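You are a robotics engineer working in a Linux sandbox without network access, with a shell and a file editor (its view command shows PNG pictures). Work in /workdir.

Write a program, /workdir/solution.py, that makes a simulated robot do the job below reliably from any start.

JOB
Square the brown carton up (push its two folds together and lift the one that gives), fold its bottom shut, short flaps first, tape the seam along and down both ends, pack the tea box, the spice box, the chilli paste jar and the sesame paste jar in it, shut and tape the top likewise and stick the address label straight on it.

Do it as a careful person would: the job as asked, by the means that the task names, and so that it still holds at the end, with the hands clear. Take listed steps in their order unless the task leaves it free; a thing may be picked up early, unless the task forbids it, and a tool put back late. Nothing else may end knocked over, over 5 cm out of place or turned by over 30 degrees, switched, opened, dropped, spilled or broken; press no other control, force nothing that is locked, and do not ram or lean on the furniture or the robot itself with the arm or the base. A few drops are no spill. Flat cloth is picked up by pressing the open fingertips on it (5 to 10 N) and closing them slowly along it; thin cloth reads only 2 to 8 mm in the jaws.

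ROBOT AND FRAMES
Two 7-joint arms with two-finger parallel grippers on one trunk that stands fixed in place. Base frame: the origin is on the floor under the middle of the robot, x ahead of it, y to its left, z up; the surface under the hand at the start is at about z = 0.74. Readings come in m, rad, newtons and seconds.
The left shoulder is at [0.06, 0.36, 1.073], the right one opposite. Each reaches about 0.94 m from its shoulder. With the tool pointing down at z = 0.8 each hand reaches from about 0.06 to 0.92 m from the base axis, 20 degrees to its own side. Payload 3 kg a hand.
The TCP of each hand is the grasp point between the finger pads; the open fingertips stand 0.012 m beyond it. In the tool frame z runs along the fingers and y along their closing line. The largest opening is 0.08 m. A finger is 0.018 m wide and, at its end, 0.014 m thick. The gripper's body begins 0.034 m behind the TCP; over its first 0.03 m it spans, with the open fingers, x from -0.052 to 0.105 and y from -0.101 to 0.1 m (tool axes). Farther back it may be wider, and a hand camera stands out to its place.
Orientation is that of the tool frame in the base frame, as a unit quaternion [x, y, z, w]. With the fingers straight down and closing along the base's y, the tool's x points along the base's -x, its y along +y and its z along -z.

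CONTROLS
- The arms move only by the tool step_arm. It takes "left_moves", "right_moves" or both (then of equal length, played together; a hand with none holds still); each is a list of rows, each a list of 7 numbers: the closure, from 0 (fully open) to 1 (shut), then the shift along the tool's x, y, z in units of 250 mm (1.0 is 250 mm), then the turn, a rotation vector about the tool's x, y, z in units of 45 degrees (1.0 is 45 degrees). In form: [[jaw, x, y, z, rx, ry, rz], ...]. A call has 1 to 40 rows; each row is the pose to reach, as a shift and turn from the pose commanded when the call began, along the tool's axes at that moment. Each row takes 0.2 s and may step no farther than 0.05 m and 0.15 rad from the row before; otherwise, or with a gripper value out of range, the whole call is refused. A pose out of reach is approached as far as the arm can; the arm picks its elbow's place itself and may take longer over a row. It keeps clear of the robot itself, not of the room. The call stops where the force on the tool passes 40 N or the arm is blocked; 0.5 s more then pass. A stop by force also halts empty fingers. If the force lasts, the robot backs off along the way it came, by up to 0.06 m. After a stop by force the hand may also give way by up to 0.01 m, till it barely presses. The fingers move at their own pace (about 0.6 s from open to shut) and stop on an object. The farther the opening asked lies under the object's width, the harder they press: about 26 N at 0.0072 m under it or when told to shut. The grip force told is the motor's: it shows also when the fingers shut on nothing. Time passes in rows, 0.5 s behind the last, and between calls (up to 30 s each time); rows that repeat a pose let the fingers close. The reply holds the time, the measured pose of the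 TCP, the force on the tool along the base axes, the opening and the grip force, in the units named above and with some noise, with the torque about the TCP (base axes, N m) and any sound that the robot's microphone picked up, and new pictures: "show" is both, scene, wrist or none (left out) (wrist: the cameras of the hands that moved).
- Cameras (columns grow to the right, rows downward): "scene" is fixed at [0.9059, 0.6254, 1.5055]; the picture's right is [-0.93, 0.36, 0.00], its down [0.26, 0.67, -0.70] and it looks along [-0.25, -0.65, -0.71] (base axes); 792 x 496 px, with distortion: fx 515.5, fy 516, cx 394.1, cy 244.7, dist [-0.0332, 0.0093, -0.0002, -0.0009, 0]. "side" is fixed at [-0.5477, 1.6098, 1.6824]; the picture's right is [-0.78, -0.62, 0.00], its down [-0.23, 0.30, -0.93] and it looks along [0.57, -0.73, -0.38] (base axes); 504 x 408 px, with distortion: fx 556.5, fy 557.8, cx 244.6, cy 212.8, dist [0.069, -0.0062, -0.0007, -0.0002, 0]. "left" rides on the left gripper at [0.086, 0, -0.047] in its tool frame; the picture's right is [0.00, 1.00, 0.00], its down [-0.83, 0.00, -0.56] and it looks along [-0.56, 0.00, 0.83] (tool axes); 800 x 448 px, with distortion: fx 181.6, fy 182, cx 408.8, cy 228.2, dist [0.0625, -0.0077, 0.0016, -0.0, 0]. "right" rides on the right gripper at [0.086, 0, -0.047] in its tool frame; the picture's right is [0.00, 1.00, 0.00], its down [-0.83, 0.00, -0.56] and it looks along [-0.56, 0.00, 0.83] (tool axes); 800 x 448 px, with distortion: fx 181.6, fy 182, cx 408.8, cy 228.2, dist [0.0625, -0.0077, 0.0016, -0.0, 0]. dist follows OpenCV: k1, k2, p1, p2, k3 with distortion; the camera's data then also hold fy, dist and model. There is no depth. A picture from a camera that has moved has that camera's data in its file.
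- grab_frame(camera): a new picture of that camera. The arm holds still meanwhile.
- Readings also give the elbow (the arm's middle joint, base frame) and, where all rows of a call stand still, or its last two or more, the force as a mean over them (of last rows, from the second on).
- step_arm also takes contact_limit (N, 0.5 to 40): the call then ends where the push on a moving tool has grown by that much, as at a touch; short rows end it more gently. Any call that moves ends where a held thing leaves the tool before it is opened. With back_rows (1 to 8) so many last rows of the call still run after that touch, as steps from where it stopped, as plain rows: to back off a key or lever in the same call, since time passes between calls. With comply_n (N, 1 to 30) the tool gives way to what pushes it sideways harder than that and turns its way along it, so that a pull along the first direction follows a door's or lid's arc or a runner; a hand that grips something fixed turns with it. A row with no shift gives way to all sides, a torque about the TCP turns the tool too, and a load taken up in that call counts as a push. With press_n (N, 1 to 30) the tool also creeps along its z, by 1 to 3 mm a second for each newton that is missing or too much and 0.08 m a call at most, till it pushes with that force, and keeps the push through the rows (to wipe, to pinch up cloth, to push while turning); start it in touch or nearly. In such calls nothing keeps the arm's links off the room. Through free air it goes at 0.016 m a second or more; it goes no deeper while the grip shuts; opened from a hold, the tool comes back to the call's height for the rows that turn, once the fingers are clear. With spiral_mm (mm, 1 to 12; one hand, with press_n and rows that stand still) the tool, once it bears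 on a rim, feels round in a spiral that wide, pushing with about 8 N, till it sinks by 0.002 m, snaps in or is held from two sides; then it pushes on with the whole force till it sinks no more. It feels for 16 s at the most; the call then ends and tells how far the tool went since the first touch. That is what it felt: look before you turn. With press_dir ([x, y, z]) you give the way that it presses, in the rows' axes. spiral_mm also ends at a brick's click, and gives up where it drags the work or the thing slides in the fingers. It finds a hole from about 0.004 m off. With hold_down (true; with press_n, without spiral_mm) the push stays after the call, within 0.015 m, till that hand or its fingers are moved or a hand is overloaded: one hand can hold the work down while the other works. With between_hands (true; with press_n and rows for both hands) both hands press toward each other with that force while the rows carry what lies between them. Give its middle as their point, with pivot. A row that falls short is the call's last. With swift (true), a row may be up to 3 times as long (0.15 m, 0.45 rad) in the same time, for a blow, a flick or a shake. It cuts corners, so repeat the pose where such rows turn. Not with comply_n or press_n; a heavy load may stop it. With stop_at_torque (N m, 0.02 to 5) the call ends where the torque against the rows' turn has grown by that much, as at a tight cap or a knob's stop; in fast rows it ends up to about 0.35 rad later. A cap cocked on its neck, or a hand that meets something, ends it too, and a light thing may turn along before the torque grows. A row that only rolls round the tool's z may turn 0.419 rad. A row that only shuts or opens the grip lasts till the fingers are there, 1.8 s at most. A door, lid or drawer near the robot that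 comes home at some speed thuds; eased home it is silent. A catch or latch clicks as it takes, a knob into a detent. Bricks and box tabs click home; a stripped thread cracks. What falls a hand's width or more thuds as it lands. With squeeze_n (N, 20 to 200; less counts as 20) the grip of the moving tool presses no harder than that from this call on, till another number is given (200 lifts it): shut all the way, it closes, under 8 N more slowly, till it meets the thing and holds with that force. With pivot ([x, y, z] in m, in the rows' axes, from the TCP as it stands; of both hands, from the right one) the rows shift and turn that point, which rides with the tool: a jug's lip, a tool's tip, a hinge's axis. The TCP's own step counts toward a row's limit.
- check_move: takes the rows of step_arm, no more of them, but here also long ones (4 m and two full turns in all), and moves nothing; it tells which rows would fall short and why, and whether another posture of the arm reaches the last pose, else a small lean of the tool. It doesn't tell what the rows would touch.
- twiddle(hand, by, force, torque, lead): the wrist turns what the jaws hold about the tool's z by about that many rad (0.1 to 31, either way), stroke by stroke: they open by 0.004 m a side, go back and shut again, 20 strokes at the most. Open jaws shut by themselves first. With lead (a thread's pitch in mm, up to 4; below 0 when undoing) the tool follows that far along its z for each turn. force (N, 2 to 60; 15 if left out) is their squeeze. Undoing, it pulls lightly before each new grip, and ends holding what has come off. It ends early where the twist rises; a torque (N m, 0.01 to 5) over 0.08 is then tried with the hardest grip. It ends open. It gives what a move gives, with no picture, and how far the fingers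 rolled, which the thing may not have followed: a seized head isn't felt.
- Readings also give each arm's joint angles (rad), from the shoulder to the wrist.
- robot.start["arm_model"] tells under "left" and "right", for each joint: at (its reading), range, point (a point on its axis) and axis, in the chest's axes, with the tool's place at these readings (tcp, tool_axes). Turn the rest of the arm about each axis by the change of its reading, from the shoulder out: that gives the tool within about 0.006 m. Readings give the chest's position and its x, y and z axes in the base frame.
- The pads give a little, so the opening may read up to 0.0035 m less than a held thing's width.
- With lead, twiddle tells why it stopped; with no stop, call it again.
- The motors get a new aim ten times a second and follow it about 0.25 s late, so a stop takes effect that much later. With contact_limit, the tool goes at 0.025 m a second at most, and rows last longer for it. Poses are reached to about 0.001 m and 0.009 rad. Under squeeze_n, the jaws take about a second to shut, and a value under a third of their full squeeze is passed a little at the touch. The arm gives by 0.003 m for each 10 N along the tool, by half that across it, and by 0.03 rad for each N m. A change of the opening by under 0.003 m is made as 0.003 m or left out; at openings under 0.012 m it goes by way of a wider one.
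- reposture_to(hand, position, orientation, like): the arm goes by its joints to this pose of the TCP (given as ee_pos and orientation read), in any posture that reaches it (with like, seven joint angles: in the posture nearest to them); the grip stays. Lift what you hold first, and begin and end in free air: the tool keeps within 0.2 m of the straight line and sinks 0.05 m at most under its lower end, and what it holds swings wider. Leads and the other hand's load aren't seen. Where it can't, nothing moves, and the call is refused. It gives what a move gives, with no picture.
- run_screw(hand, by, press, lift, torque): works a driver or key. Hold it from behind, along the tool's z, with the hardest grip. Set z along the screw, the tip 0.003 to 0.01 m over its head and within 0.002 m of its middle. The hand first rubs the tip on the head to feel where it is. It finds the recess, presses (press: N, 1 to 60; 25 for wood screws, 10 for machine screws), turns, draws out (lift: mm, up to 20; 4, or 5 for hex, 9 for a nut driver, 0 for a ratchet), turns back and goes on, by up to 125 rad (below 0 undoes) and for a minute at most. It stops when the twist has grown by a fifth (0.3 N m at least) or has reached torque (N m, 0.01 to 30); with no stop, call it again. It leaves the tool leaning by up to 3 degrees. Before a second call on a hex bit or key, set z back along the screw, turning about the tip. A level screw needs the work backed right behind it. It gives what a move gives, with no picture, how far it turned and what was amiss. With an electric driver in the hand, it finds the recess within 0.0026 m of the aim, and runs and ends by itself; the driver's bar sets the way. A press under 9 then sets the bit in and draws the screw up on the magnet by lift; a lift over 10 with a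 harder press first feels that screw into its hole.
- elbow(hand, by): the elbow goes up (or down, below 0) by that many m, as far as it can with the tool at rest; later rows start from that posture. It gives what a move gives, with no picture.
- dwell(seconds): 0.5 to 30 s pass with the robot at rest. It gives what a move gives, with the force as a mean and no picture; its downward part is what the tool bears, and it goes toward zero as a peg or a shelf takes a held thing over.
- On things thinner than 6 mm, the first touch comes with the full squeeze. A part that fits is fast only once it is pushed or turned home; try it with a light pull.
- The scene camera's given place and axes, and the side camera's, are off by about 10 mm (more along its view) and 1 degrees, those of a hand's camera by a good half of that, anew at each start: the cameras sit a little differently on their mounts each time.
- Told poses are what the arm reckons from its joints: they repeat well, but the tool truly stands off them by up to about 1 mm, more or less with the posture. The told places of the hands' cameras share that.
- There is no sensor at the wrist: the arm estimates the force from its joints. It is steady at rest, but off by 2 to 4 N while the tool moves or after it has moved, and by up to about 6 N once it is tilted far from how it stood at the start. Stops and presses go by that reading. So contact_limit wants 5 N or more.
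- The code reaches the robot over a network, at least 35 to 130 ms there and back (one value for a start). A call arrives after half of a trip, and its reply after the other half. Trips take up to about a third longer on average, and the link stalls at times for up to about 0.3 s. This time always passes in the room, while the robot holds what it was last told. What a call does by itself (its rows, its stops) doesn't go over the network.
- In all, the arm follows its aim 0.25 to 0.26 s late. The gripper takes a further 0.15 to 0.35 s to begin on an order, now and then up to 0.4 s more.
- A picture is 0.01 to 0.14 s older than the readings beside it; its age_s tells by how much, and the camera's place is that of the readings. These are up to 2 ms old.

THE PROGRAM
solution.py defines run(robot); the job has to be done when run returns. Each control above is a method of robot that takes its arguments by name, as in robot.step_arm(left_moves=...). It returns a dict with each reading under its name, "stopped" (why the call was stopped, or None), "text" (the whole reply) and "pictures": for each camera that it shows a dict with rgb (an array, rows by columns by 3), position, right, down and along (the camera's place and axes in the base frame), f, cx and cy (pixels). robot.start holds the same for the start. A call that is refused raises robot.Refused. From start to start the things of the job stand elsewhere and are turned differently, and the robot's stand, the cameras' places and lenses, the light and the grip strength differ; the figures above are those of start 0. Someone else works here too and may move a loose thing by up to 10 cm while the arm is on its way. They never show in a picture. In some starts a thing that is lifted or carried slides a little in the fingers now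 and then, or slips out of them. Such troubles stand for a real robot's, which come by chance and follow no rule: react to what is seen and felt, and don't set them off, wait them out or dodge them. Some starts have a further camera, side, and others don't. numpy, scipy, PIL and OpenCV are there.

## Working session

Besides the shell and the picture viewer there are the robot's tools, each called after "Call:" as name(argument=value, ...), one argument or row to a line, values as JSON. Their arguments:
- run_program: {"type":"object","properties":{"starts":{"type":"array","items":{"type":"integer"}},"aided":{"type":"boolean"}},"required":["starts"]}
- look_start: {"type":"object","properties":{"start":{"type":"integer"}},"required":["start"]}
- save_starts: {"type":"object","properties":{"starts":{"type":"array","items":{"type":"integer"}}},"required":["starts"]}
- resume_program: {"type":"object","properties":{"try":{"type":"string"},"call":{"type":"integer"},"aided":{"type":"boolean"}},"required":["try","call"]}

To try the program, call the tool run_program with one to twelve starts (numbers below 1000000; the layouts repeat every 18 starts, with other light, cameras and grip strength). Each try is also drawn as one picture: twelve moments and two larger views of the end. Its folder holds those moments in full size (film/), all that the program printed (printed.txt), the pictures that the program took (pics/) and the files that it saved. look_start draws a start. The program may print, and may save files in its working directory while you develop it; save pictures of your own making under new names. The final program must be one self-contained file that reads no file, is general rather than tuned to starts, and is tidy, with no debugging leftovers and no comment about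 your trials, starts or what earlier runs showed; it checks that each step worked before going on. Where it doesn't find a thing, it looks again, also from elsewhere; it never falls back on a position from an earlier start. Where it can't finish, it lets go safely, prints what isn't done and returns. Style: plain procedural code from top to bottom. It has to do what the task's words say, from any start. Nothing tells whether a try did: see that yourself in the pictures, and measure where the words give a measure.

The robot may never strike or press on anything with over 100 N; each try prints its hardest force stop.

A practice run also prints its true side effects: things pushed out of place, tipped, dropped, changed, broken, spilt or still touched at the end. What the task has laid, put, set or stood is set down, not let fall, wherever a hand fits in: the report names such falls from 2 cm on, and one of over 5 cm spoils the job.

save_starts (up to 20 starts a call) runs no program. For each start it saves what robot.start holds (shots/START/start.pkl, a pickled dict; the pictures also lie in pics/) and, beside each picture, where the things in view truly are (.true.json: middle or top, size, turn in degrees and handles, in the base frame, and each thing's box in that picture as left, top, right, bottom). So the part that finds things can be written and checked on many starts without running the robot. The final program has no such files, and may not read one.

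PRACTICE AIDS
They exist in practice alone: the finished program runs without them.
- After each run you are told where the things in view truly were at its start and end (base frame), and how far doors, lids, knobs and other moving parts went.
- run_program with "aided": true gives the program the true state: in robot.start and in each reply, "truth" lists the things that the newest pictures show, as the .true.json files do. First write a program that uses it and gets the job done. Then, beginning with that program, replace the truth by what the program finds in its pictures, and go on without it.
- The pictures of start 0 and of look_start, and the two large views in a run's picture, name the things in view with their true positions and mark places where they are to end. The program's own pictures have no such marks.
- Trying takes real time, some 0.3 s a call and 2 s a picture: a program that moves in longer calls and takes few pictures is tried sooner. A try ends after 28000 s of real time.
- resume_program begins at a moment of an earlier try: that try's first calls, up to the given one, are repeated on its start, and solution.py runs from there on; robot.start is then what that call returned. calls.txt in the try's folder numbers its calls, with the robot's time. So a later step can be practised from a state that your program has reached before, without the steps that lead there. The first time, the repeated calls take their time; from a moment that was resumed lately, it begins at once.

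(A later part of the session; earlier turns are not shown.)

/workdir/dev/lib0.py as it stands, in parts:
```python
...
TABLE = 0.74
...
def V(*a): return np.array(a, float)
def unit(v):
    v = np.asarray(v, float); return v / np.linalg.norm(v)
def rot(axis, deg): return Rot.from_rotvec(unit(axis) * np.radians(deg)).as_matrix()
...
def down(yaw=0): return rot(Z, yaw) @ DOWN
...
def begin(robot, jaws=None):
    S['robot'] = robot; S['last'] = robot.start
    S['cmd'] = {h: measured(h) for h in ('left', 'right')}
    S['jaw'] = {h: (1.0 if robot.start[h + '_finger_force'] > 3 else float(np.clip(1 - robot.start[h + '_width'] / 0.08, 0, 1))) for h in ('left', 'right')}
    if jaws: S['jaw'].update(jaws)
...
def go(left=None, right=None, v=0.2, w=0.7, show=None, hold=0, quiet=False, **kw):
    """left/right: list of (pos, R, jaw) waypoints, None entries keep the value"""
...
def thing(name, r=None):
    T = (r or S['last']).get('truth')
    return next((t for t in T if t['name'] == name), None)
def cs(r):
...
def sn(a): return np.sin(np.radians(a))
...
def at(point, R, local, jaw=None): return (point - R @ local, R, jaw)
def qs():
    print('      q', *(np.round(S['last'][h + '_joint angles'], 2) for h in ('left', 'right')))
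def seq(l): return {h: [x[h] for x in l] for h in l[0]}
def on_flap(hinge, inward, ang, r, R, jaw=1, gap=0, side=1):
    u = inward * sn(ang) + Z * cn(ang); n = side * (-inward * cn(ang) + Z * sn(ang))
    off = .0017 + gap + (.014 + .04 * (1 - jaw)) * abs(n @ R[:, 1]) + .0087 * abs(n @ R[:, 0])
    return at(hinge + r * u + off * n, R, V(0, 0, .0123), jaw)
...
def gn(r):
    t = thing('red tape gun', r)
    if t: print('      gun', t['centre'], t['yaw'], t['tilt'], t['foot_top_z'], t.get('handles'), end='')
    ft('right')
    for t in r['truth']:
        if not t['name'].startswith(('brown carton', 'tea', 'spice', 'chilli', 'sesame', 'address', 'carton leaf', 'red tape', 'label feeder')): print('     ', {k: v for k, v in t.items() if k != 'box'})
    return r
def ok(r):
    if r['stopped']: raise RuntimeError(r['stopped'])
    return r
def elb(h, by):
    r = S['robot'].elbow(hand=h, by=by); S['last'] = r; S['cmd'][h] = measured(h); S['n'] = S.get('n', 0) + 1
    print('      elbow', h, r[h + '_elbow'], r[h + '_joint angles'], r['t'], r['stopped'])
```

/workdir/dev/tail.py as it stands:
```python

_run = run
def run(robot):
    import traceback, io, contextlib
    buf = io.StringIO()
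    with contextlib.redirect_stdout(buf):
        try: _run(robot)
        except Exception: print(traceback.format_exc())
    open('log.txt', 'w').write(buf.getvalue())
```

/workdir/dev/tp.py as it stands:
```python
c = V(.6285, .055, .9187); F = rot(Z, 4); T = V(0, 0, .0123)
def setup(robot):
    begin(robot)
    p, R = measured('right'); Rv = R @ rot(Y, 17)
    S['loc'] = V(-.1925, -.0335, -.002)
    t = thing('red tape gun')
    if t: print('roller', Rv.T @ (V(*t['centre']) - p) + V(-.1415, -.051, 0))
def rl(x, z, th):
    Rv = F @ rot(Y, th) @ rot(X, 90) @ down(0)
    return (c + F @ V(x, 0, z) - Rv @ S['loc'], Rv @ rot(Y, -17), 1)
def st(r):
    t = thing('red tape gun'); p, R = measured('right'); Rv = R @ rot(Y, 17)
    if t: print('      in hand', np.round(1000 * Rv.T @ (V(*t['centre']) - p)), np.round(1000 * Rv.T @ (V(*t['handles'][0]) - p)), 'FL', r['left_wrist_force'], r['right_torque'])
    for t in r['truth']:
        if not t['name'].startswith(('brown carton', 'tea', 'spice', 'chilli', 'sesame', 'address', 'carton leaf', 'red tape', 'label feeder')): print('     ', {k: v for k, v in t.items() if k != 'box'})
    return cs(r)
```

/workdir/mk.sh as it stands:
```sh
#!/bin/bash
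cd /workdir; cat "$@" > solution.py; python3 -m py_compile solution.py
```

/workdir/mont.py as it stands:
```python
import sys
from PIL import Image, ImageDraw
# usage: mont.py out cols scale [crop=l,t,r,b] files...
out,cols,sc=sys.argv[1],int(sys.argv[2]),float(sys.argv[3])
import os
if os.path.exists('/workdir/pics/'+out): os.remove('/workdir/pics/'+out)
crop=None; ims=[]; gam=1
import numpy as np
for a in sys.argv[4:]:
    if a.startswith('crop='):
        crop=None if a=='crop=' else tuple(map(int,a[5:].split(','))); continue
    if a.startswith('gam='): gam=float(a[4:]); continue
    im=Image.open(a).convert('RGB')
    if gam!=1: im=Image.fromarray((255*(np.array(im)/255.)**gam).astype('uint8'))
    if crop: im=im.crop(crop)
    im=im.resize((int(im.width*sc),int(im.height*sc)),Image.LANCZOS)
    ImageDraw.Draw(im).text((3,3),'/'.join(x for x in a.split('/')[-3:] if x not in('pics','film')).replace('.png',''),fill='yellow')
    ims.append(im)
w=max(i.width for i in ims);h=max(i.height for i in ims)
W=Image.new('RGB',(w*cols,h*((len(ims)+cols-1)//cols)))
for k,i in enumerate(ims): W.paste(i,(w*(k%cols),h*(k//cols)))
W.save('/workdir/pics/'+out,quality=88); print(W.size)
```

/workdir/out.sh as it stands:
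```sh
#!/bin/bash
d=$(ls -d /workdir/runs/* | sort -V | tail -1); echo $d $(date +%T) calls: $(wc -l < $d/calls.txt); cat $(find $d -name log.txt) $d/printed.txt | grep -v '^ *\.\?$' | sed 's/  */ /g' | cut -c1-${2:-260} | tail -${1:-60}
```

```bash
cd /workdir && cat > dev/e4.py <<'EOF'
def run(robot):
    setup(robot)
    print(robot.start['right_elbow'], robot.start['left_elbow'], robot.start['t']); qs()
    elb('right', .2)
    G = rot(Z, -5); g = V(.678, -.526, .769) + G @ V(-.05, -.017, 0)
    ok(go(left=(V(.6, .35, 1.05), down(0)), right=[(V(.6, -.3, 1.0), down(-5) @ rot(Y, -17)), (g + V(0, 0, .15),)], v=.1, w=.5)); qs()
    elb('right', .2); elb('left', .2)
    gn(ok(go(right=(g - Z * .004,), v=.04, show='both')))
    gn(ok(go(right=[(None, None, .3)] * 4 + [(g + Z * .25,)], show='both')))
    F5 = rot(Z, 5)
    def H(c, F, th, gap):
        t = -20 * sn(th); gap += .0087 * abs(sn(t))
        return {h: at(c + F @ V(0, s * gap, 0), F @ rot(Y, th) @ rot(X, -90 * s) @ down(0) @ rot(Y, t), T, .2) for h, s in (('left', 1), ('right', -1))}
    m = V(.6285, .054, TABLE + .115)
    ok(go(**H(m + V(0,0,.14), F5, -90, .14))); qs()
    cs(ok(go(**H(m, F5, -90, .10), v=.1, show='scene'))); qs()
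    cs(ok(go(**H(m, F5, -90, .075), v=.04, show='scene', hold=2)))
    m2 = V(.6, .08, TABLE + .065); I = np.eye(3)
    cs(ok(go(**seq([H(m + V(0,0,.06), F5, -90, .075)] + [H(m2 + V(0,0,.115), I, a, .075) for a in (-60, -30, 0)]), v=.1, w=.5, show='scene'))); qs()
    cs(ok(go(**seq([H(m2 + V(0,0,.115), I, a, .075) for a in (30, 60, 90)]), v=.1, w=.5, show='scene'))); qs()
    cs(ok(go(**H(m2, I, 90, .075), v=.06, show='scene', hold=2)))
    cs(ok(go(**seq([H(m2, I, 90, .12), H(m2 + Z * .2, I, 90, .14)]), v=.1, show='scene')))
    c = V(.6, .08, TABLE + .0527)
    def lg(a, r=.06, gap=0):
        t = np.interp(a, [-160, -90, 0], [15, 15, 12])
        return {h: on_flap(c + V(0, s * .0765, .051), -s * Y, a, r, rot(X, -s * t) @ down(-90 * s), gap=gap, side=-1) for h, s in (('left', 1), ('right', -1))}
    ok(go(**lg(0, .11, .01))); ok(go(**lg(0, .06, .01), v=.08))
    for A in (-135, -170):
        cs(ok(go(**seq([lg(a) for a in np.linspace(0, A, 15)]), v=.08, show='scene', hold=2)))
        cs(ok(go(**seq([lg(a, gap=.003) for a in np.linspace(A, 0, 10)]), v=.1, show='scene', hold=2)))
EOF
./mk.sh dev/lib0.py dev/tp.py dev/e4.py dev/tail.py
```

```text
(no output)
```

Call:
resume_program(
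  try="021_start8",
  call=91,
  aided=true,
)

```text
start 8: the program ran to its end; ended at 316 s after 17 calls; force stops 1, the hardest at 47 N; side effects: order back bottom is still touched; order front bottom is still touched; picture: runs/022_start8/film.png
truly, at the start (base frame, m): brown carton middle [0.624, -0.103, 0.742], turned -83.0 degrees; tea box middle [0.631, 0.087, 0.777], turned 116.0 degrees; brown carton inside top [0.579, -0.108, 0.818], turned -83.0 degrees; spice box middle [0.519, 0.193, 0.775], turned 60.0 degrees; chilli paste jar middle [0.805, 0.118, 0.777], turned 128.0 degrees; sesame paste jar middle [0.616, 0.181, 0.773], turned 35.0 degrees; address label middle [0.892, -0.435, 0.815], turned -74.0 degrees; brown carton back bottom flap middle [0.553, -0.262, 0.751], turned to 0.0 degrees (shut 90.0, open 0.0); brown carton back wall middle [0.641, -0.252, 0.751], turned to 178.0 degrees (shut 90.0, open 0.0); brown carton front bottom flap middle [0.535, -0.113, 0.742], turned to 0.0 degrees (shut 90.0, open 0.0); brown carton back top flap middle [0.729, -0.241, 0.751], turned to 0.0 degrees (shut 90.0, open 0.0); brown carton left bottom flap middle [0.536, -0.083, 0.748], turned to 0.0 degrees (shut 90.0, open 0.0); brown carton left wall middle [0.62, -0.073, 0.748], turned to 2.0 degrees (shut 90.0, open 0.0); red tape gun middle [0.678, -0.526, 0.769], turned -5.0 degrees; brown carton front top flap middle [0.712, -0.093, 0.742], turned to 0.0 degrees (shut 90.0, open 0.0); brown carton left top flap middle [0.705, -0.063, 0.748], turned to 0.0 degrees (shut 90.0, open 0.0)
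truly, at the end (base frame, m): brown carton middle [0.535, 0.001, 0.866], turned 1.0 degrees; tea box middle [0.602, 0.552, 0.777], turned 179.0 degrees; brown carton inside top [0.534, 0.077, 0.911], turned 1.0 degrees; chilli paste jar middle [0.802, 0.598, 0.777], turned 133.0 degrees; sesame paste jar middle [0.7, 0.549, 0.773], turned 35.0 degrees; address label middle [0.892, -0.435, 0.815], turned -74.0 degrees; brown carton right bottom flap middle [0.606, 0.08, 0.913], turned to 89.7 degrees (shut 90.0, open 0.0); brown carton back bottom flap middle [0.54, 0.116, 0.918], turned to 88.5 degrees (shut 90.0, open 0.0); brown carton front bottom flap middle [0.534, 0.039, 0.918], turned to 88.8 degrees (shut 90.0, open 0.0); brown carton back wall middle [0.539, 0.154, 0.866], turned to 92.5 degrees (shut 90.0, open 0.0); brown carton right wall middle [0.644, 0.079, 0.866], turned to 87.5 degrees (shut 90.0, open 0.0); brown carton left bottom flap middle [0.468, 0.075, 0.913], turned to 89.7 degrees (shut 90.0, open 0.0); brown carton right top flap middle [0.643, 0.079, 0.781], turned to 0.5 degrees (shut 90.0, open 0.0); brown carton back top flap middle [0.539, 0.155, 0.778], turned to -0.4 degrees (shut 90.0, open 0.0); brown carton front top flap middle [0.535, 0.006, 0.778], turned to 7.3 degrees (shut 90.0, open 0.0); brown carton left wall middle [0.43, 0.076, 0.866], turned to 87.5 degrees (shut 90.0, open 0.0)
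truly, parts that move: brown carton back bottom flap turns from 90 (shut) to 0 (open) degrees: 0 at the start, 0 to 88.6 on the way, 88.5 at the end; brown carton back wall turns from 90 (shut) to 0 (open) degrees: 178 at the start, 92.5 to 178 on the way, 92.5 at the end; brown carton front bottom flap turns from 90 (shut) to 0 (open) degrees: 0 at the start, 0 to 88.8 on the way, 88.8 at the end; brown carton back top flap turns from 90 (shut) to 0 (open) degrees: 0 at the start, -0.4 to 1.6 on the way, -0.4 at the end; brown carton left bottom flap turns from 90 (shut) to 0 (open) degrees: 0 at the start, 0 to 89.7 on the way, 89.7 at the end; brown carton left wall turns from 90 (shut) to 0 (open) degrees: 2 at the start, 2 to 87.5 on the way, 87.5 at the end; brown carton front top flap turns from 90 (shut) to 0 (open) degrees: 0 at the start, 0 to 7.5 on the way, 7.3 at the end; brown carton left top flap turns from 90 (shut) to 0 (open) degrees: 0 at the start, 0 to 0 on the way, 0 at the end
```

```bash
cd /workdir && ./out.sh 70 170; d=runs/022_start8/pics; python3 mont.py a.jpg 4 1 crop=300,60,720,440 $(ls $d/*scene.png | tail -8)
```

```text
/workdir/runs/022_start8 06:39:21 calls: 108
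roller [-0.1935 -0.0344 -0.0051]
[0.039, -0.5852, 1.309] [-0.027, 0.1051, 1.2571] 264.1
 q [-0.93 -0.92 1.67 2.47 1.26 0.59 -0.51] [-2.02 0.82 1.92 2.42 0.62 1.07 0.94]
 elbow right [0.0629, -0.416, 1.3949] [-2.716, 0.262, 2.45, 2.36, 1.084, 1.508, 0.611] 266.0 None
[2] l: [ 602 351 1048] e[ 2 1 -2] a0 F[1 0 1] w80 r: [ 626 -538 919] e[-1 0 0] a0 F[ 1 -2 -6] w22 
 q [-1.68 -0.7 1.48 2.07 0.74 1.25 -0.51] [-2.52 -0.44 2.22 2.2 0.86 0.51 -0.84]
 elbow right [0.2399, -0.3228, 1.343] [-2.599, -0.398, 2.313, 2.211, 0.778, 0.469, -0.787] 274.0 None
 elbow left [0.146, 0.3229, 1.3859] [-1.663, -0.122, 1.649, 2.115, 0.145, 1.028, -0.096] 275.6 None
[5] r: [ 627 -539 765] e[0 0 0] a0 F[ 0 0 -4] w22 
 gun [0.68, -0.526, 0.77] -5.0 1 [0.74, 0.801] [[0.585, -0.536, 0.771]] FT [-0.1, -0.1, -3.5] [-0.1, -0.08, 0.13] 33.9 0.022
[6] r: [ 626 -538 1020] e[-1 0 0] a0 F[ 0 0 -3] w56 
 gun [0.679, -0.527, 0.769] -5.0 0 [0.74, 0.798] [[0.584, -0.537, 0.769]] FT [-0.3, 0.1, -2.7] [-0.03, 0.06, -0.2] 0.1 0.056
[7] l: [ 615 208 1000] e[0 0 1] a0 F[2 0 0] w64 r: [ 643 -100 1000] e[1 0 1] a0 F[-3 0 -4] w64 
 q [-1.02 0.48 1.08 2.18 1.07 0.95 -2.26] [-2.28 -0.58 2.3 1.91 1.63 1.61 -2.31]
[8] l: [618 166 860] e[ 0 -2 1] a0 F[2 0 1] w64 r: [640 -60 860] e[1 0 0] a0 F[-2 1 -2] w64 
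 C[0.632, -0.022, 0.866] y5.0 t90 I[0.625, 0.054, 0.911] bbf=89 fbf=89 rbf=90 lbf=90 rtf=1 btf=2 ftf=7 lw=88 rw=88 bw=92
 q [-0.77 0.84 0.91 2.1 1.04 0.71 -2.46] [-2.29 -0.88 2.4 1.84 1.85 1.61 -2.45]
[9] l: [622 146 860] e[1 3 1] a0 F[ 0 7 -1] w64 r: [639 -40 860] e[ 2 -4 1] a0 F[-1 -8 -2] w64 
 C[0.632, -0.024, 0.866] y5.0 t90 I[0.626, 0.052, 0.911] bbf=89 fbf=89 rbf=90 lbf=90 btf=1 rtf=1 ftf=7 rw=88 lw=88 bw=92
[10] l: [601 170 922] e[1 3 2] a0 F[2 6 2] w64 r: [602 -12 921] e[ 2 -4 1] a1 F[-3 -8 1] w64 
 C[0.593, 0.002, 0.866] y0.0 t90 I[0.593, 0.079, 0.911] bbf=89 fbf=89 rbf=90 lbf=90 btf=0 rtf=1 ftf=7 rw=88 lw=88 bw=92
 q [-0.77 0.77 0.81 2.08 1.2 1.17 -1. ] [-2.24 -0.75 2.45 2.02 2.11 1.75 -0.94]
[11] l: [601 168 926] e[ 1 -1 2] a0 F[1 0 1] w64 r: [601 -9 925] e[1 0 1] a0 F[-4 -1 -2] w64 
 C[0.534, 0.003, 0.866] y0.0 t90 I[0.534, 0.079, 0.911] bbf=89 fbf=89 rbf=90 lbf=90 rtf=0 btf=1 ftf=7 rw=88 lw=88 bw=92
 q [-0.61 0.52 0.71 2.14 1.17 1.01 0.71] [-2.15 -0.6 2.43 2.03 1.86 1.37 0.74]
[12] l: [601 172 811] e[1 3 2] a0 F[2 7 1] w64 r: [601 -13 808] e[ 1 -4 -1] a0 F[-2 -8 -2] w64 
 C[0.533, 0.003, 0.867] y0.0 t90 I[0.533, 0.08, 0.912] bbf=88 fbf=89 rbf=90 lbf=90 btf=0 rtf=0 ltf=0 ftf=7 rw=88 bw=92
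[13] l: [ 600 234 1010] e[0 0 1] a0 F[ 1 -1 -1] w64 r: [ 601 -74 1009] e[1 0 0] a0 F[ 0 1 -5] w64 
 C[0.533, 0.002, 0.866] y0.0 t90 I[0.533, 0.079, 0.911] bbf=88 fbf=89 rbf=90 lbf=90 btf=0 rtf=0 ftf=7 rw=88 lw=88 bw=92
[14] l: [600 167 980] e[ 0 -1 1] a0 F[2 1 1] w0 r: [602 -9 979] e[ 2 -1 0] a0 F[-3 2 -2] w0 
[15] l: [600 138 967] e[ 0 -1 1] a1 F[2 1 2] w0 r: [601 21 966] e[1 0 0] a0 F[0 0 0] w0 
[16] l: [600 136 932] e[ 0 -3 17] a1 F[-5 1 36] w0 r: [602 20 932] e[ 2 -1 16] a1 F[-8 -3 32] w0 
[17] l: [601 136 933] e[ 1 -70 115] a2 F[ 2 -1 4] w0 r: [602 21 933] e[ 2 67 115] a2 F[-2 2 2] w0 stopped in row 3 (left hand): the force on the tool passed its limit a 
Traceback (most recent call last):
 File "solution.py", line 181, in run
 try: _run(robot)
 ~~~~^^^^^^^
 File "solution.py", line 173, in run
 cs(ok(go(**seq([lg(a) for a in np.linspace(0, A, 15)]), v=.08, show='scene', hold=2)))
 ~~^^^^^^^^^^^^^^^^^^^^^^^^^^^^^^^^^^^^^^^^^^^^^^^^^^^^^^^^^^^^^^^^^^^^^^^^^^^^^^^^
 File "solution.py", line 124, in ok
 if r['stopped']: raise RuntimeError(r['stopped'])
 ^^^^^^^^^^^^^^^^^^^^^^^^^^^^^^^^
RuntimeError: stopped in row 3 (left hand): the force on the tool passed its limit at 47 N (the readings are from after the stop); the commanded pose is now the measured 
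(1680, 760)
```

View /workdir/pics/a.jpg

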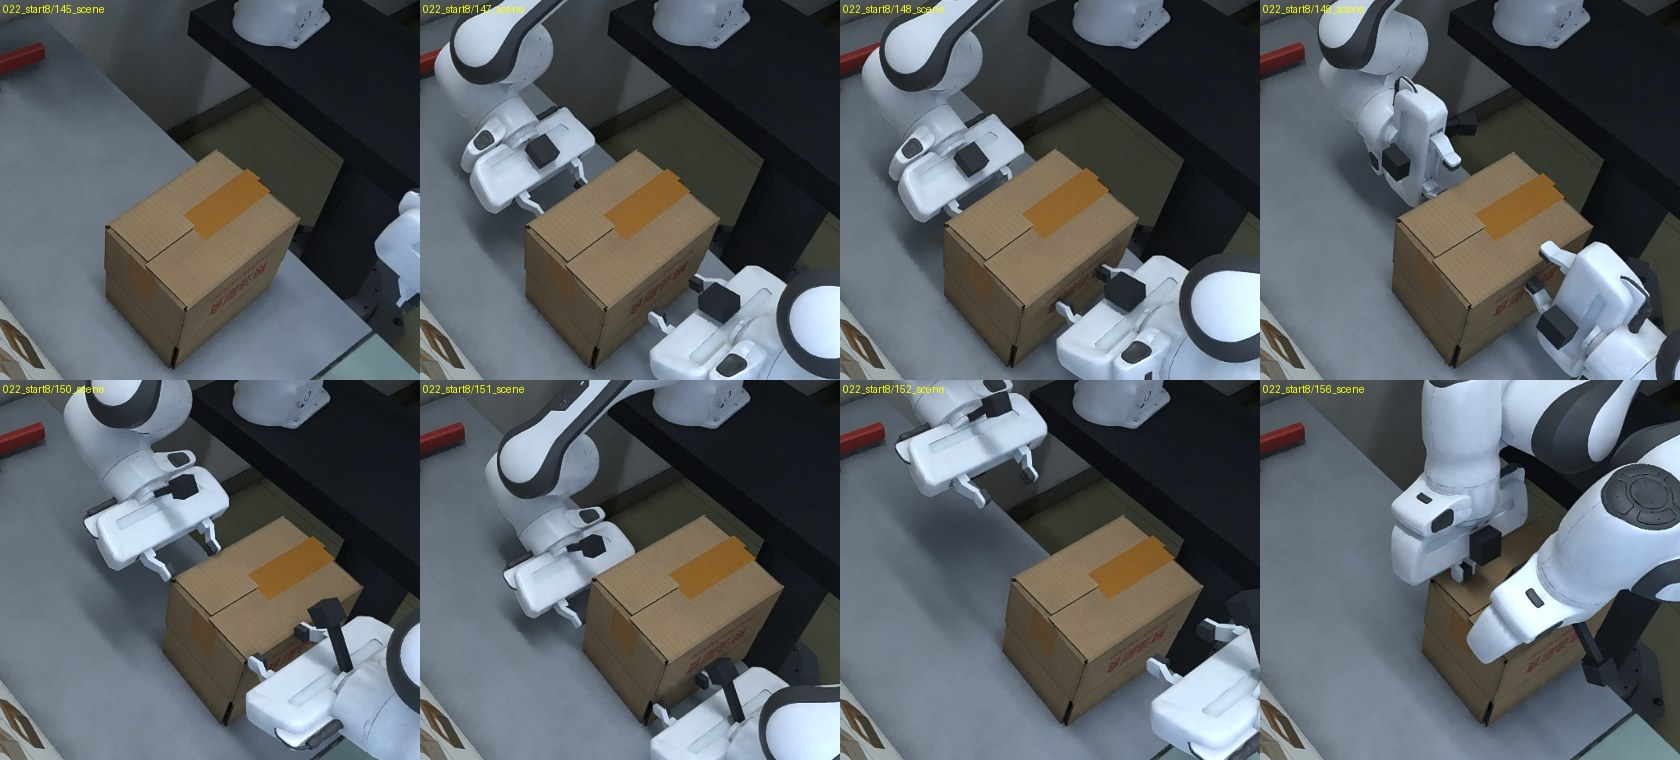

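```bash
cd /workdir && cat > dev/e4.py <<'EOF'
def run(robot):
    begin(robot)
    F5 = rot(Z, 5)
    def H(c, F, th, gap, t):
        gap += .0087 * abs(sn(t))
        return {h: at(c + F @ V(0, s * gap, 0), F @ rot(Y, th) @ rot(X, -90 * s) @ down(0) @ rot(Y, t), T, .2) for h, s in (('left', 1), ('right', -1))}
    m = V(.6285, .054, TABLE + .14)
    for t in (20, 0, 8, -10, 20):
        print('tilt', t)
        ok(go(**H(m, F5, -90, .09, t), v=.1, quiet=True))
        ok(go(**H(m, F5, -90, .072, t), v=.04, hold=3))
        ok(go(**H(m - Z * .008, F5, -90, .072, t), v=.02, hold=3))
        r = ok(go(**H(m + Z * .03, F5, -90, .072, t), v=.04, hold=3, show='scene')); print(thing('brown carton')['centre'])
        ok(go(**seq([H(m, F5, -90, .072, t), H(m, F5, -90, .09, t)]), v=.04, quiet=True))
EOF
./mk.sh dev/lib0.py dev/tp.py dev/e4.py dev/tail.py
```

```text
(no output)
```

Call:
resume_program(
  try="022_start8",
  call=99,
  aided=true,
)

```text
start 8: the program ran to its end; ended at 288 s after 1 calls; force stops 2, the hardest at 60 N; side effects: order front bottom is still touched; picture: runs/023_start8/film.png
truly, at the start (base frame, m): brown carton middle [0.624, -0.103, 0.742], turned -83.0 degrees; tea box middle [0.631, 0.087, 0.777], turned 116.0 degrees; brown carton inside top [0.579, -0.108, 0.818], turned -83.0 degrees; spice box middle [0.519, 0.193, 0.775], turned 60.0 degrees; chilli paste jar middle [0.805, 0.118, 0.777], turned 128.0 degrees; sesame paste jar middle [0.616, 0.181, 0.773], turned 35.0 degrees; address label middle [0.892, -0.435, 0.815], turned -74.0 degrees; brown carton back bottom flap middle [0.553, -0.262, 0.751], turned to 0.0 degrees (shut 90.0, open 0.0); brown carton back wall middle [0.641, -0.252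, 0.751], turned to 178.0 degrees (shut 90.0, open 0.0); brown carton front bottom flap middle [0.535, -0.113, 0.742], turned to 0.0 degrees (shut 90.0, open 0.0); brown carton back top flap middle [0.729, -0.241, 0.751], turned to 0.0 degrees (shut 90.0, open 0.0); brown carton left bottom flap middle [0.536, -0.083, 0.748], turned to 0.0 degrees (shut 90.0, open 0.0); brown carton left wall middle [0.62, -0.073, 0.748], turned to 2.0 degrees (shut 90.0, open 0.0); red tape gun middle [0.678, -0.526, 0.769], turned -5.0 degrees; brown carton front top flap middle [0.712, -0.093, 0.742], turned to 0.0 degrees (shut 90.0, open 0.0); brown carton left top flap middle [0.705, -0.063, 0.748], turned to 0.0 degrees (shut 90.0, open 0.0)
truly, at the end (base frame, m): brown carton middle [0.638, -0.041, 0.864], turned 5.0 degrees; tea box middle [0.602, 0.552, 0.777], turned 179.0 degrees; brown carton inside top [0.631, 0.034, 0.912], turned 5.0 degrees; sesame paste jar middle [0.7, 0.549, 0.773], turned 35.0 degrees; address label middle [0.892, -0.435, 0.815], turned -74.0 degrees; brown carton back wall middle [0.631, 0.112, 0.87], turned to 92.5 degrees (shut 90.0, open 0.0); brown carton back bottom flap middle [0.634, 0.072, 0.92], turned to 88.6 degrees (shut 90.0, open 0.0); brown carton left bottom flap middle [0.566, 0.027, 0.914], turned to 90.0 degrees (shut 90.0, open 0.0); brown carton right bottom flap middle [0.703, 0.041, 0.914], turned to 90.0 degrees (shut 90.0, open 0.0); brown carton back top flap middle [0.631, 0.116, 0.781], turned to -0.9 degrees (shut 90.0, open 0.0); brown carton front bottom flap middle [0.635, -0.005, 0.916], turned to 90.3 degrees (shut 90.0, open 0.0); brown carton left wall middle [0.528, 0.027, 0.867], turned to 87.5 degrees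 (shut 90.0, open 0.0); brown carton right wall middle [0.741, 0.045, 0.867], turned to 87.5 degrees (shut 90.0, open 0.0); brown carton left top flap middle [0.527, 0.03, 0.782], turned to -1.4 degrees (shut 90.0, open 0.0); brown carton right top flap middle [0.74, 0.047, 0.782], turned to 1.4 degrees (shut 90.0, open 0.0); carton leaflet middle [0.969, -0.089, 0.873], turned -86.0 degrees
truly, parts that move: brown carton back bottom flap turns from 90 (shut) to 0 (open) degrees: 0 at the start, 0 to 88.6 on the way, 88.6 at the end; brown carton back wall turns from 90 (shut) to 0 (open) degrees: 178 at the start, 92.5 to 178 on the way, 92.5 at the end; brown carton front bottom flap turns from 90 (shut) to 0 (open) degrees: 0 at the start, 0 to 90.4 on the way, 90.3 at the end; brown carton back top flap turns from 90 (shut) to 0 (open) degrees: 0 at the start, -0.9 to 1.6 on the way, -0.9 at the end; brown carton left bottom flap turns from 90 (shut) to 0 (open) degrees: 0 at the start, 0 to 90.1 on the way, 90 at the end; brown carton left wall turns from 90 (shut) to 0 (open) degrees: 2 at the start, 2 to 87.5 on the way, 87.5 at the end; brown carton front top flap turns from 90 (shut) to 0 (open) degrees: 0 at the start, 0 to 0 on the way, 0 at the end; brown carton left top flap turns from 90 (shut) to 0 (open) degrees: 0 at the start, -1.4 to 0 on the way, -1.4 at the end
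```

```bash
cd /workdir && ./out.sh 70 170
```

```text
/workdir/runs/023_start8 06:40:45 calls: 100
tilt 20
Traceback (most recent call last):
 File "solution.py", line 165, in run
 try: _run(robot)
 ~~~~^^^^^^^
 File "solution.py", line 154, in run
 ok(go(**H(m, F5, -90, .09, t), v=.1, quiet=True))
 ~~^^^^^^^^^^^^^^^^^^^^^^^^^^^^^^^^^^^^^^^^^^^^^^^
 File "solution.py", line 124, in ok
 if r['stopped']: raise RuntimeError(r['stopped'])
 ^^^^^^^^^^^^^^^^^^^^^^^^^^^^^^^^
RuntimeError: stopped in row 4 (right hand): the force on the tool passed its limit at 50 N (the readings are from after the stop); the commanded pose is now the measured
```

```bash
cd /workdir && sed -n 90,108p runs/022_start8/calls.txt | tr '\n' ';'; python3 mont.py a.jpg 2 0.8 $(ls runs/023_start8/pics/*scene.png | tail -1) $(ls runs/023_start8/film/*.png | tail -1); cat $(ls runs/023_start8/pics/*right.json | tail -1) | head -c 300
```

```text
90 261.7 s step_arm;91 264.1 s step_arm;92 266.0 s elbow;93 273.0 s step_arm;94 274.0 s elbow;95 275.6 s elbow;96 280.2 s step_arm;97 283.4 s step_arm;98 286.9 s step_arm;99 289.1 s step_arm;100 290.9 s step_arm;101 295.8 s step_arm;102 300.2 s step_arm;103 303.2 s step_arm;104 306.7 s step_arm;105 311.2 s step_arm;106 313.7 s step_arm;107 315.1 s step_arm;108 316.2 s step_arm;(1266, 396)ls: cannot access 'runs/023_start8/pics/*right.json': No such file or directory
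```

View /workdir/pics/a.jpg

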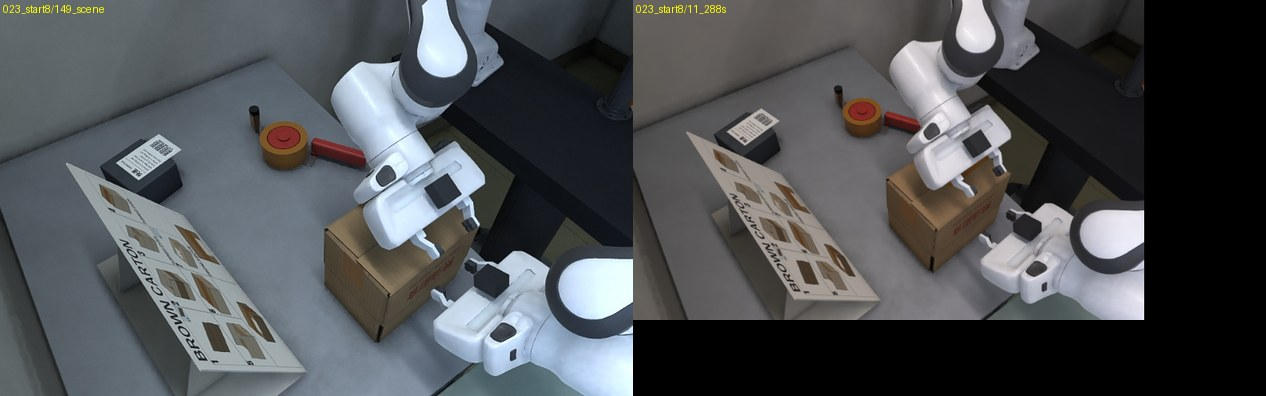

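```bash
cd /workdir && cat > dev/e4.py <<'EOF'
def run(robot):
    begin(robot)
    F5 = np.eye(3); T = V(0, 0, .0123)
    def H(c, F, th, gap, t):
        gap += .0087 * abs(sn(t))
        return {h: at(c + F @ V(0, s * gap, 0), F @ rot(Y, th) @ rot(X, -90 * s) @ down(0) @ rot(Y, t), T, .2) for h, s in (('left', 1), ('right', -1))}
    m = V(.604, .079, TABLE + .14)
    ok(go(**H(m + Z * .16, F5, -90, .11, 20), quiet=True))
    for t in (20, 0, 8, -8, 20):
        print('tilt', t)
        ok(go(**H(m, F5, -90, .09, t), v=.1, quiet=True))
        ok(go(**H(m, F5, -90, .072, t), v=.04, hold=3))
        ok(go(**H(m - Z * .008, F5, -90, .072, t), v=.02, hold=3))
        r = ok(go(**H(m + Z * .03, F5, -90, .072, t), v=.04, hold=3, show='scene')); print(thing('brown carton')['centre'])
        ok(go(**seq([H(m, F5, -90, .072, t), H(m, F5, -90, .09, t)]), v=.04, quiet=True))
    ok(go(**H(m + Z * .16, F5, -90, .11, 20), quiet=True))
    c = V(.604, .079, TABLE + .126)
    def lg(a, r=.06, gap=0):
        t = np.interp(a, [-160, -90, 0], [25, 15, 12])
        return {h: on_flap(c + V(0, s * .0765, .051), -s * Y, a, r, rot(X, -s * t) @ down(-90 * s), gap=gap, side=-1) for h, s in (('left', 1), ('right', -1))}
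    ok(go(**lg(0, .11, .01), quiet=True)); ok(go(**lg(0, .06, .01), v=.08, quiet=True))
    for A in (-100, -135, -165):
        cs(ok(go(**seq([lg(a) for a in np.linspace(0, A, 15)]), v=.08, show='scene', hold=2)))
        cs(ok(go(**seq([lg(a, gap=.003) for a in np.linspace(A, 0, 10)]), v=.1, show='scene', hold=2, quiet=True)))
EOF
./mk.sh dev/lib0.py dev/e4.py dev/tail.py
```

```text
(no output)
```

Call:
resume_program(
  try="015_start8",
  call=51,
  aided=true,
)

```text
start 8: the program ran to its end; ended at 222 s after 35 calls; force stops 0; side effects: none; picture: runs/024_start8/film.png
truly, at the start (base frame, m): brown carton middle [0.624, -0.103, 0.742], turned -83.0 degrees; tea box middle [0.631, 0.087, 0.777], turned 116.0 degrees; brown carton inside top [0.579, -0.108, 0.818], turned -83.0 degrees; spice box middle [0.519, 0.193, 0.775], turned 60.0 degrees; chilli paste jar middle [0.805, 0.118, 0.777], turned 128.0 degrees; sesame paste jar middle [0.616, 0.181, 0.773], turned 35.0 degrees; address label middle [0.892, -0.435, 0.815], turned -74.0 degrees; brown carton back bottom flap middle [0.553, -0.262, 0.751], turned to 0.0 degrees (shut 90.0, open 0.0); brown carton back wall middle [0.641, -0.252, 0.751], turned to 178.0 degrees (shut 90.0, open 0.0); brown carton front bottom flap middle [0.535, -0.113, 0.742], turned to 0.0 degrees (shut 90.0, open 0.0); brown carton back top flap middle [0.729, -0.241, 0.751], turned to 0.0 degrees (shut 90.0, open 0.0); brown carton left bottom flap middle [0.536, -0.083, 0.748], turned to 0.0 degrees (shut 90.0, open 0.0); brown carton left wall middle [0.62, -0.073, 0.748], turned to 2.0 degrees (shut 90.0, open 0.0); red tape gun middle [0.678, -0.526, 0.769], turned -5.0 degrees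; brown carton front top flap middle [0.712, -0.093, 0.742], turned to 0.0 degrees (shut 90.0, open 0.0); brown carton left top flap middle [0.705, -0.063, 0.748], turned to 0.0 degrees (shut 90.0, open 0.0)
truly, at the end (base frame, m): brown carton middle [0.603, 0.003, 0.866], turned 1.0 degrees; tea box middle [0.602, 0.552, 0.777], turned 179.0 degrees; brown carton inside top [0.602, 0.08, 0.911], turned 1.0 degrees; chilli paste jar middle [0.802, 0.598, 0.777], turned 133.0 degrees; sesame paste jar middle [0.7, 0.549, 0.773], turned 35.0 degrees; address label middle [0.892, -0.435, 0.815], turned -74.0 degrees; brown carton front bottom flap middle [0.603, -0.035, 0.919], turned to -87.1 degrees (shut 90.0, open 0.0); brown carton back bottom flap middle [0.618, 0.194, 0.919], turned to -87.6 degrees (shut 90.0, open 0.0); brown carton left bottom flap middle [0.539, 0.074, 0.927], turned to 68.1 degrees (shut 90.0, open 0.0); brown carton right bottom flap middle [0.683, 0.084, 0.929], turned to 65.9 degrees (shut 90.0, open 0.0); brown carton back wall middle [0.618, 0.156, 0.866], turned to 97.0 degrees (shut 90.0, open 0.0); brown carton left wall middle [0.504, 0.078, 0.866], turned to 83.0 degrees (shut 90.0, open 0.0); brown carton right wall middle [0.717, 0.081, 0.866], turned to 83.0 degrees (shut 90.0, open 0.0); brown carton front top flap middle [0.603, 0.004, 0.778], turned to 1.2 degrees (shut 90.0, open 0.0); brown carton back top flap middle [0.618, 0.155, 0.778], turned to 0.7 degrees (shut 90.0, open 0.0); brown carton left top flap middle [0.504, 0.078, 0.782], turned to 0.0 degrees (shut 90.0, open 0.0)
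truly, parts that move: brown carton back bottom flap turns from 90 (shut) to 0 (open) degrees: 0 at the start, -164.4 to 0 on the way, -87.6 at the end; brown carton back wall turns from 90 (shut) to 0 (open) degrees: 178 at the start, 92.5 to 178 on the way, 97 at the end; brown carton front bottom flap turns from 90 (shut) to 0 (open) degrees: 0 at the start, -163.6 to 0 on the way, -87.1 at the end; brown carton back top flap turns from 90 (shut) to 0 (open) degrees: 0 at the start, 0 to 0.7 on the way, 0.7 at the end; brown carton left bottom flap turns from 90 (shut) to 0 (open) degrees: 0 at the start, 0 to 68.6 on the way, 68.1 at the end; brown carton left wall turns from 90 (shut) to 0 (open) degrees: 2 at the start, 2 to 87.5 on the way, 83 at the end; brown carton front top flap turns from 90 (shut) to 0 (open) degrees: 0 at the start, 0 to 1.5 on the way, 1.2 at the end; brown carton left top flap turns from 90 (shut) to 0 (open) degrees: 0 at the start, 0 to 0 on the way, 0 at the end
```

```bash
cd /workdir && ./out.sh 70 170
```

```text
/workdir/runs/024_start8 06:42:39 calls: 86
tilt 20
[3] l: [606 172 884] e[2 7 0] a0 F[ 0 13 -1] w64 r: [607 -14 883] e[ 3 -7 -1] a0 F[ -2 -14 -3] w64 
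[4] l: [606 173 876] e[2 7 0] a0 F[ 1 12 0] w64 r: [607 -14 876] e[ 3 -6 -1] a0 F[ -2 -13 -4] w64 
[5] l: [606 173 914] e[2 7 0] a0 F[ 1 12 -3] w64 r: [607 -13 914] e[ 3 -6 0] a0 F[ -2 -12 -2] w64 
[0.604, 0.003, 0.866]
tilt 0
[8] l: [606 171 880] e[2 7 0] a0 F[ 0 12 2] w64 r: [607 -12 880] e[ 3 -6 0] a0 F[ -2 -11 -2] w64 
[9] l: [607 171 875] e[3 7 3] a1 F[ 1 13 10] w64 r: [607 -12 875] e[ 3 -7 3] a0 F[ -1 -11 5] w64 
[10] l: [606 170 909] e[ 2 7 -1] a1 F[ 2 12 -4] w64 r: [607 -12 909] e[ 3 -7 -1] a0 F[ -2 -13 -4] w64 
[0.606, 0.002, 0.9]
tilt 8
[13] l: [606 172 882] e[2 7 0] a0 F[ 2 12 -4] w64 r: [607 -13 882] e[ 3 -6 0] a0 F[ -2 -12 -3] w64 
[14] l: [607 172 877] e[3 7 3] a1 F[ 2 11 7] w64 r: [607 -13 876] e[ 3 -6 2] a0 F[ -2 -12 5] w64 
[15] l: [606 172 912] e[3 7 0] a0 F[ 2 10 -3] w64 r: [606 -13 910] e[ 2 -6 -2] a0 F[ -3 -12 -4] w64 
[0.607, 0.002, 0.901]
tilt -8
[18] l: [606 171 879] e[2 7 1] a0 F[ 1 13 3] w64 r: [607 -13 879] e[ 3 -7 0] a0 F[ -2 -13 0] w64 
[19] l: [606 171 873] e[2 7 3] a1 F[ 2 14 9] w64 r: [607 -13 873] e[ 3 -7 3] a0 F[ -3 -15 6] w64 
[20] l: [606 172 907] e[ 2 7 -1] a0 F[ 2 11 -5] w64 r: [606 -13 906] e[ 2 -6 -2] a0 F[ -2 -12 -4] w64 
[0.606, 0.002, 0.9]
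tilt 20
[23] l: [606 172 884] e[2 7 0] a0 F[ 2 12 -1] w64 r: [607 -14 884] e[ 3 -7 -1] a0 F[ -2 -13 -3] w64 
[24] l: [606 173 876] e[2 7 0] a0 F[ 3 12 0] w64 r: [607 -14 875] e[ 3 -6 -1] a0 F[ -1 -14 -4] w64 
[25] l: [606 172 914] e[2 7 0] a1 F[ 2 11 -2] w64 r: [606 -14 914] e[ 2 -6 0] a0 F[ -2 -12 -2] w64 
[0.606, 0.002, 0.866]
[30] l: [605 219 923] e[1 0 2] a0 F[ 2 -2 4] w0 r: [605 -60 923] e[1 0 2] a0 F[-1 2 4] w0 
 C[0.604, 0.003, 0.866] y0.0 t90 I[0.605, 0.08, 0.911] fbf=-98 bbf=-99 rbf=66 lbf=68 btf=0 ltf=0 ftf=1 lw=87 rw=87 bw=93
 C[0.604, 0.004, 0.866] y0.0 t90 I[0.604, 0.08, 0.911] fbf=-50 bbf=-51 rbf=66 lbf=68 btf=0 ltf=0 ftf=1 lw=87 rw=87 bw=93
[32] l: [605 208 891] e[1 2 2] a0 F[1 2 5] w0 r: [605 -49 892] e[ 1 -1 2] a1 F[-2 -2 3] w0 
 C[0.604, 0.003, 0.866] y0.0 t90 I[0.604, 0.08, 0.911] fbf=-132 bbf=-134 rbf=66 lbf=68 ltf=0 btf=1 ftf=1 lw=86 rw=86 bw=94
 C[0.603, 0.003, 0.866] y0.0 t90 I[0.603, 0.08, 0.911] fbf=-70 bbf=-70 rbf=66 lbf=68 btf=0 ltf=0 ftf=1 lw=86 rw=86 bw=94
[34] l: [605 186 873] e[1 2 1] a0 F[2 5 2] w0 r: [605 -28 872] e[ 1 -1 0] a0 F[-2 -5 1] w0 
 C[0.603, 0.002, 0.866] y0.0 t90 I[0.603, 0.079, 0.911] fbf=-164 bbf=-164 rbf=66 lbf=68 ltf=0 btf=1 ftf=2 lw=84 rw=84 bw=96
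 C[0.603, 0.003, 0.866] y1.0 t90 I[0.602, 0.08, 0.911] fbf=-87 bbf=-88 rbf=66 lbf=68 ltf=0 ftf=1 btf=1 lw=83 rw=83 bw=97
```

```bash
cd /workdir && cat > dev/e4.py <<'EOF'
def lb(r):
    t = thing('address label', r)
    if t: print('      label', t['centre'], t['size'], t['yaw'], t['tilt'], t['foot_top_z'], r['right_width'])
    return r
def run(robot):
    begin(robot)
    u = rot(Z, 16) @ X
    g = V(.892, -.435, .815) - u * .047
    R = rot(Z, -20) @ rot(Y, -55) @ down(90); z = R[:, 2]; b = unit(V(z[0], z[1], 0))
    ok(go(right=[(g - b * .04 + Z * .12, R, .55)], left=(V(.72, -.1, .92), rot(Z, -55) @ rot(Y, -50) @ down(0)), show='both')); qs()
    lb(ok(go(right=[(g - b * .04,), (g,)], left=(None,), v=.06, show='both'))); qs()
    lb(ok(go(right=[(g, None, 1)], left=(None,), hold=4, show='both')))
    for dz in (.01, .03, .06, .12):
        lb(go(right=[(g + Z * dz,)], left=(None,), v=.03, hold=2, show='both'))
EOF
./mk.sh dev/lib0.py dev/e4.py dev/tail.py
```

```text
(no output)
```

Call:
run_program(
  starts=[8],
  aided=true,
)

```text
start 8: the program ran to its end; ended at 19 s after 7 calls; force stops 0; side effects: order label is still touched; picture: runs/025_start8/film.png
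truly, at the start (base frame, m): brown carton middle [0.624, -0.103, 0.742], turned -83.0 degrees; tea box middle [0.631, 0.087, 0.777], turned 116.0 degrees; brown carton inside top [0.579, -0.108, 0.818], turned -83.0 degrees; spice box middle [0.519, 0.193, 0.775], turned 60.0 degrees; chilli paste jar middle [0.805, 0.118, 0.777], turned 128.0 degrees; sesame paste jar middle [0.616, 0.181, 0.773], turned 35.0 degrees; address label middle [0.892, -0.435, 0.815], turned -74.0 degrees; brown carton back bottom flap middle [0.553, -0.262, 0.751], turned to 0.0 degrees (shut 90.0, open 0.0); brown carton back wall middle [0.641, -0.252, 0.751], turned to 178.0 degrees (shut 90.0, open 0.0); brown carton front bottom flap middle [0.535, -0.113, 0.742], turned to 0.0 degrees (shut 90.0, open 0.0); brown carton back top flap middle [0.729, -0.241, 0.751], turned to 0.0 degrees (shut 90.0, open 0.0); brown carton left bottom flap middle [0.536, -0.083, 0.748], turned to 0.0 degrees (shut 90.0, open 0.0); brown carton left wall middle [0.62, -0.073, 0.748], turned to 2.0 degrees (shut 90.0, open 0.0); red tape gun middle [0.678, -0.526, 0.769], turned -5.0 degrees; brown carton front top flap middle [0.712, -0.093, 0.742], turned to 0.0 degrees (shut 90.0, open 0.0); brown carton left top flap middle [0.705, -0.063, 0.748], turned to 0.0 degrees (shut 90.0, open 0.0)
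truly, at the end (base frame, m): brown carton middle [0.624, -0.103, 0.742], turned -83.0 degrees; tea box middle [0.631, 0.087, 0.777], turned 116.0 degrees; brown carton inside top [0.579, -0.108, 0.818], turned -83.0 degrees; spice box middle [0.519, 0.193, 0.775], turned 60.0 degrees; chilli paste jar middle [0.805, 0.118, 0.777], turned 128.0 degrees; sesame paste jar middle [0.616, 0.181, 0.773], turned 35.0 degrees; address label middle [0.88, -0.432, 0.905], turned -80.0 degrees; label feeder middle [0.917, -0.428, 0.777], turned -74.0 degrees; brown carton left top flap middle [0.705, -0.063, 0.748], turned to 0.0 degrees (shut 90.0, open 0.0); brown carton front top flap middle [0.712, -0.093, 0.742], turned to 0.0 degrees (shut 90.0, open 0.0); brown carton left wall middle [0.62, -0.073, 0.748], turned to 2.0 degrees (shut 90.0, open 0.0); brown carton back top flap middle [0.729, -0.241, 0.751], turned to 0.0 degrees (shut 90.0, open 0.0); red tape gun middle [0.678, -0.526, 0.769], turned -5.0 degrees; brown carton back wall middle [0.641, -0.252, 0.751], turned to 178.0 degrees (shut 90.0, open 0.0); brown carton right top flap middle [0.729, -0.272, 0.744], turned to -0.0 degrees (shut 90.0, open 0.0); brown carton left bottom flap middle [0.536, -0.083, 0.748], turned to 0.0 degrees (shut 90.0, open 0.0)
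truly, parts that move: brown carton back bottom flap turns from 90 (shut) to 0 (open) degrees: 0 at the start, 0 to 0 on the way, 0 at the end; brown carton back wall turns from 90 (shut) to 0 (open) degrees: 178 at the start, 178 to 178 on the way, 178 at the end; brown carton front bottom flap turns from 90 (shut) to 0 (open) degrees: 0 at the start, 0 to 0 on the way, 0 at the end; brown carton back top flap turns from 90 (shut) to 0 (open) degrees: 0 at the start, 0 to 0 on the way, 0 at the end; brown carton left bottom flap turns from 90 (shut) to 0 (open) degrees: 0 at the start, 0 to 0 on the way, 0 at the end; brown carton left wall turns from 90 (shut) to 0 (open) degrees: 2 at the start, 2 to 2 on the way, 2 at the end; brown carton front top flap turns from 90 (shut) to 0 (open) degrees: 0 at the start, 0 to 0 on the way, 0 at the end; brown carton left top flap turns from 90 (shut) to 0 (open) degrees: 0 at the start, 0 to 0 on the way, 0 at the end
```

```bash
cd /workdir && ./out.sh 70 170; d=runs/025_start8/pics; python3 mont.py a.jpg 4 2 crop=40,60,250,270 $(ls $d/*scene.png | tail -6) crop=300,120,510,330 $(ls $d/*right.png | tail -5 | head -1) $(ls $d/*right.png | tail -1)
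```

```text
/workdir/runs/025_start8 06:44:18 calls: 7
[1] l: [ 719 -101 919] e[-1 -1 -1] a0 F[ 1 0 -1] w80 r: [ 809 -435 934] e[ 0 -1 0] a0 F[-2 0 -3] w36 
 q [ 0.1 0.91 0.62 1.64 0.02 -0.06 -0.67] [ 0. 0.65 -0.2 1.61 -2.07 0.1 0.71]
[2] l: [ 719 -100 920] e[-1 0 0] a0 F[1 0 0] w80 r: [ 847 -448 815] e[0 0 0] a0 F[ 0 0 -2] w36 
 label [0.892, -0.435, 0.815] [0.076, 0.114, 0.0] -74.0 0 [0.814, 0.816] 0.0365
 q [ 0.1 0.9 0.62 1.64 0.02 -0.06 -0.67] [-0.11 0.98 -0.06 1.32 -2.22 0.17 0.82]
[3] l: [ 720 -100 919] e[ 0 0 -1] a0 F[ 2 -1 -1] w80 r: [ 850 -449 831] e[ 4 -1 16] a2 F[-3 -1 21] w1 
 label [0.896, -0.439, 0.831] [0.076, 0.114, 0.0] -79.0 18 [0.815, 0.846] 0.0009
[4] l: [ 720 -100 919] e[ 1 0 -1] a0 F[ 2 -1 0] w80 r: [ 850 -449 832] e[ 4 -1 7] a1 F[ 5 -1 6] w0 
 label [0.892, -0.446, 0.84] [0.076, 0.114, 0.0] -79.0 35 [0.815, 0.865] 0.0003
[5] l: [ 720 -100 920] e[ 0 0 -1] a0 F[ 2 -1 0] w80 r: [ 847 -448 844] e[0 0 0] a0 F[-2 0 -4] w0 
 label [0.892, -0.438, 0.838] [0.076, 0.114, 0.0] -80.0 22 [0.815, 0.861] 0.0003
[6] l: [ 720 -100 920] e[ 0 0 -1] a0 F[ 2 -1 0] w80 r: [ 847 -448 875] e[0 0 0] a0 F[-1 0 -4] w0 
 label [0.887, -0.433, 0.853] [0.076, 0.114, 0.0] -80.0 36 [0.815, 0.891] 0.0003
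[7] l: [ 720 -100 920] e[ 0 0 -1] a0 F[ 2 -1 0] w80 r: [ 846 -448 935] e[ 0 -1 0] a0 F[ 0 1 -4] w0 
 label [0.88, -0.432, 0.905] [0.076, 0.114, 0.0] -80.0 46 [0.859, 0.951] 0.0003
(1680, 840)
```

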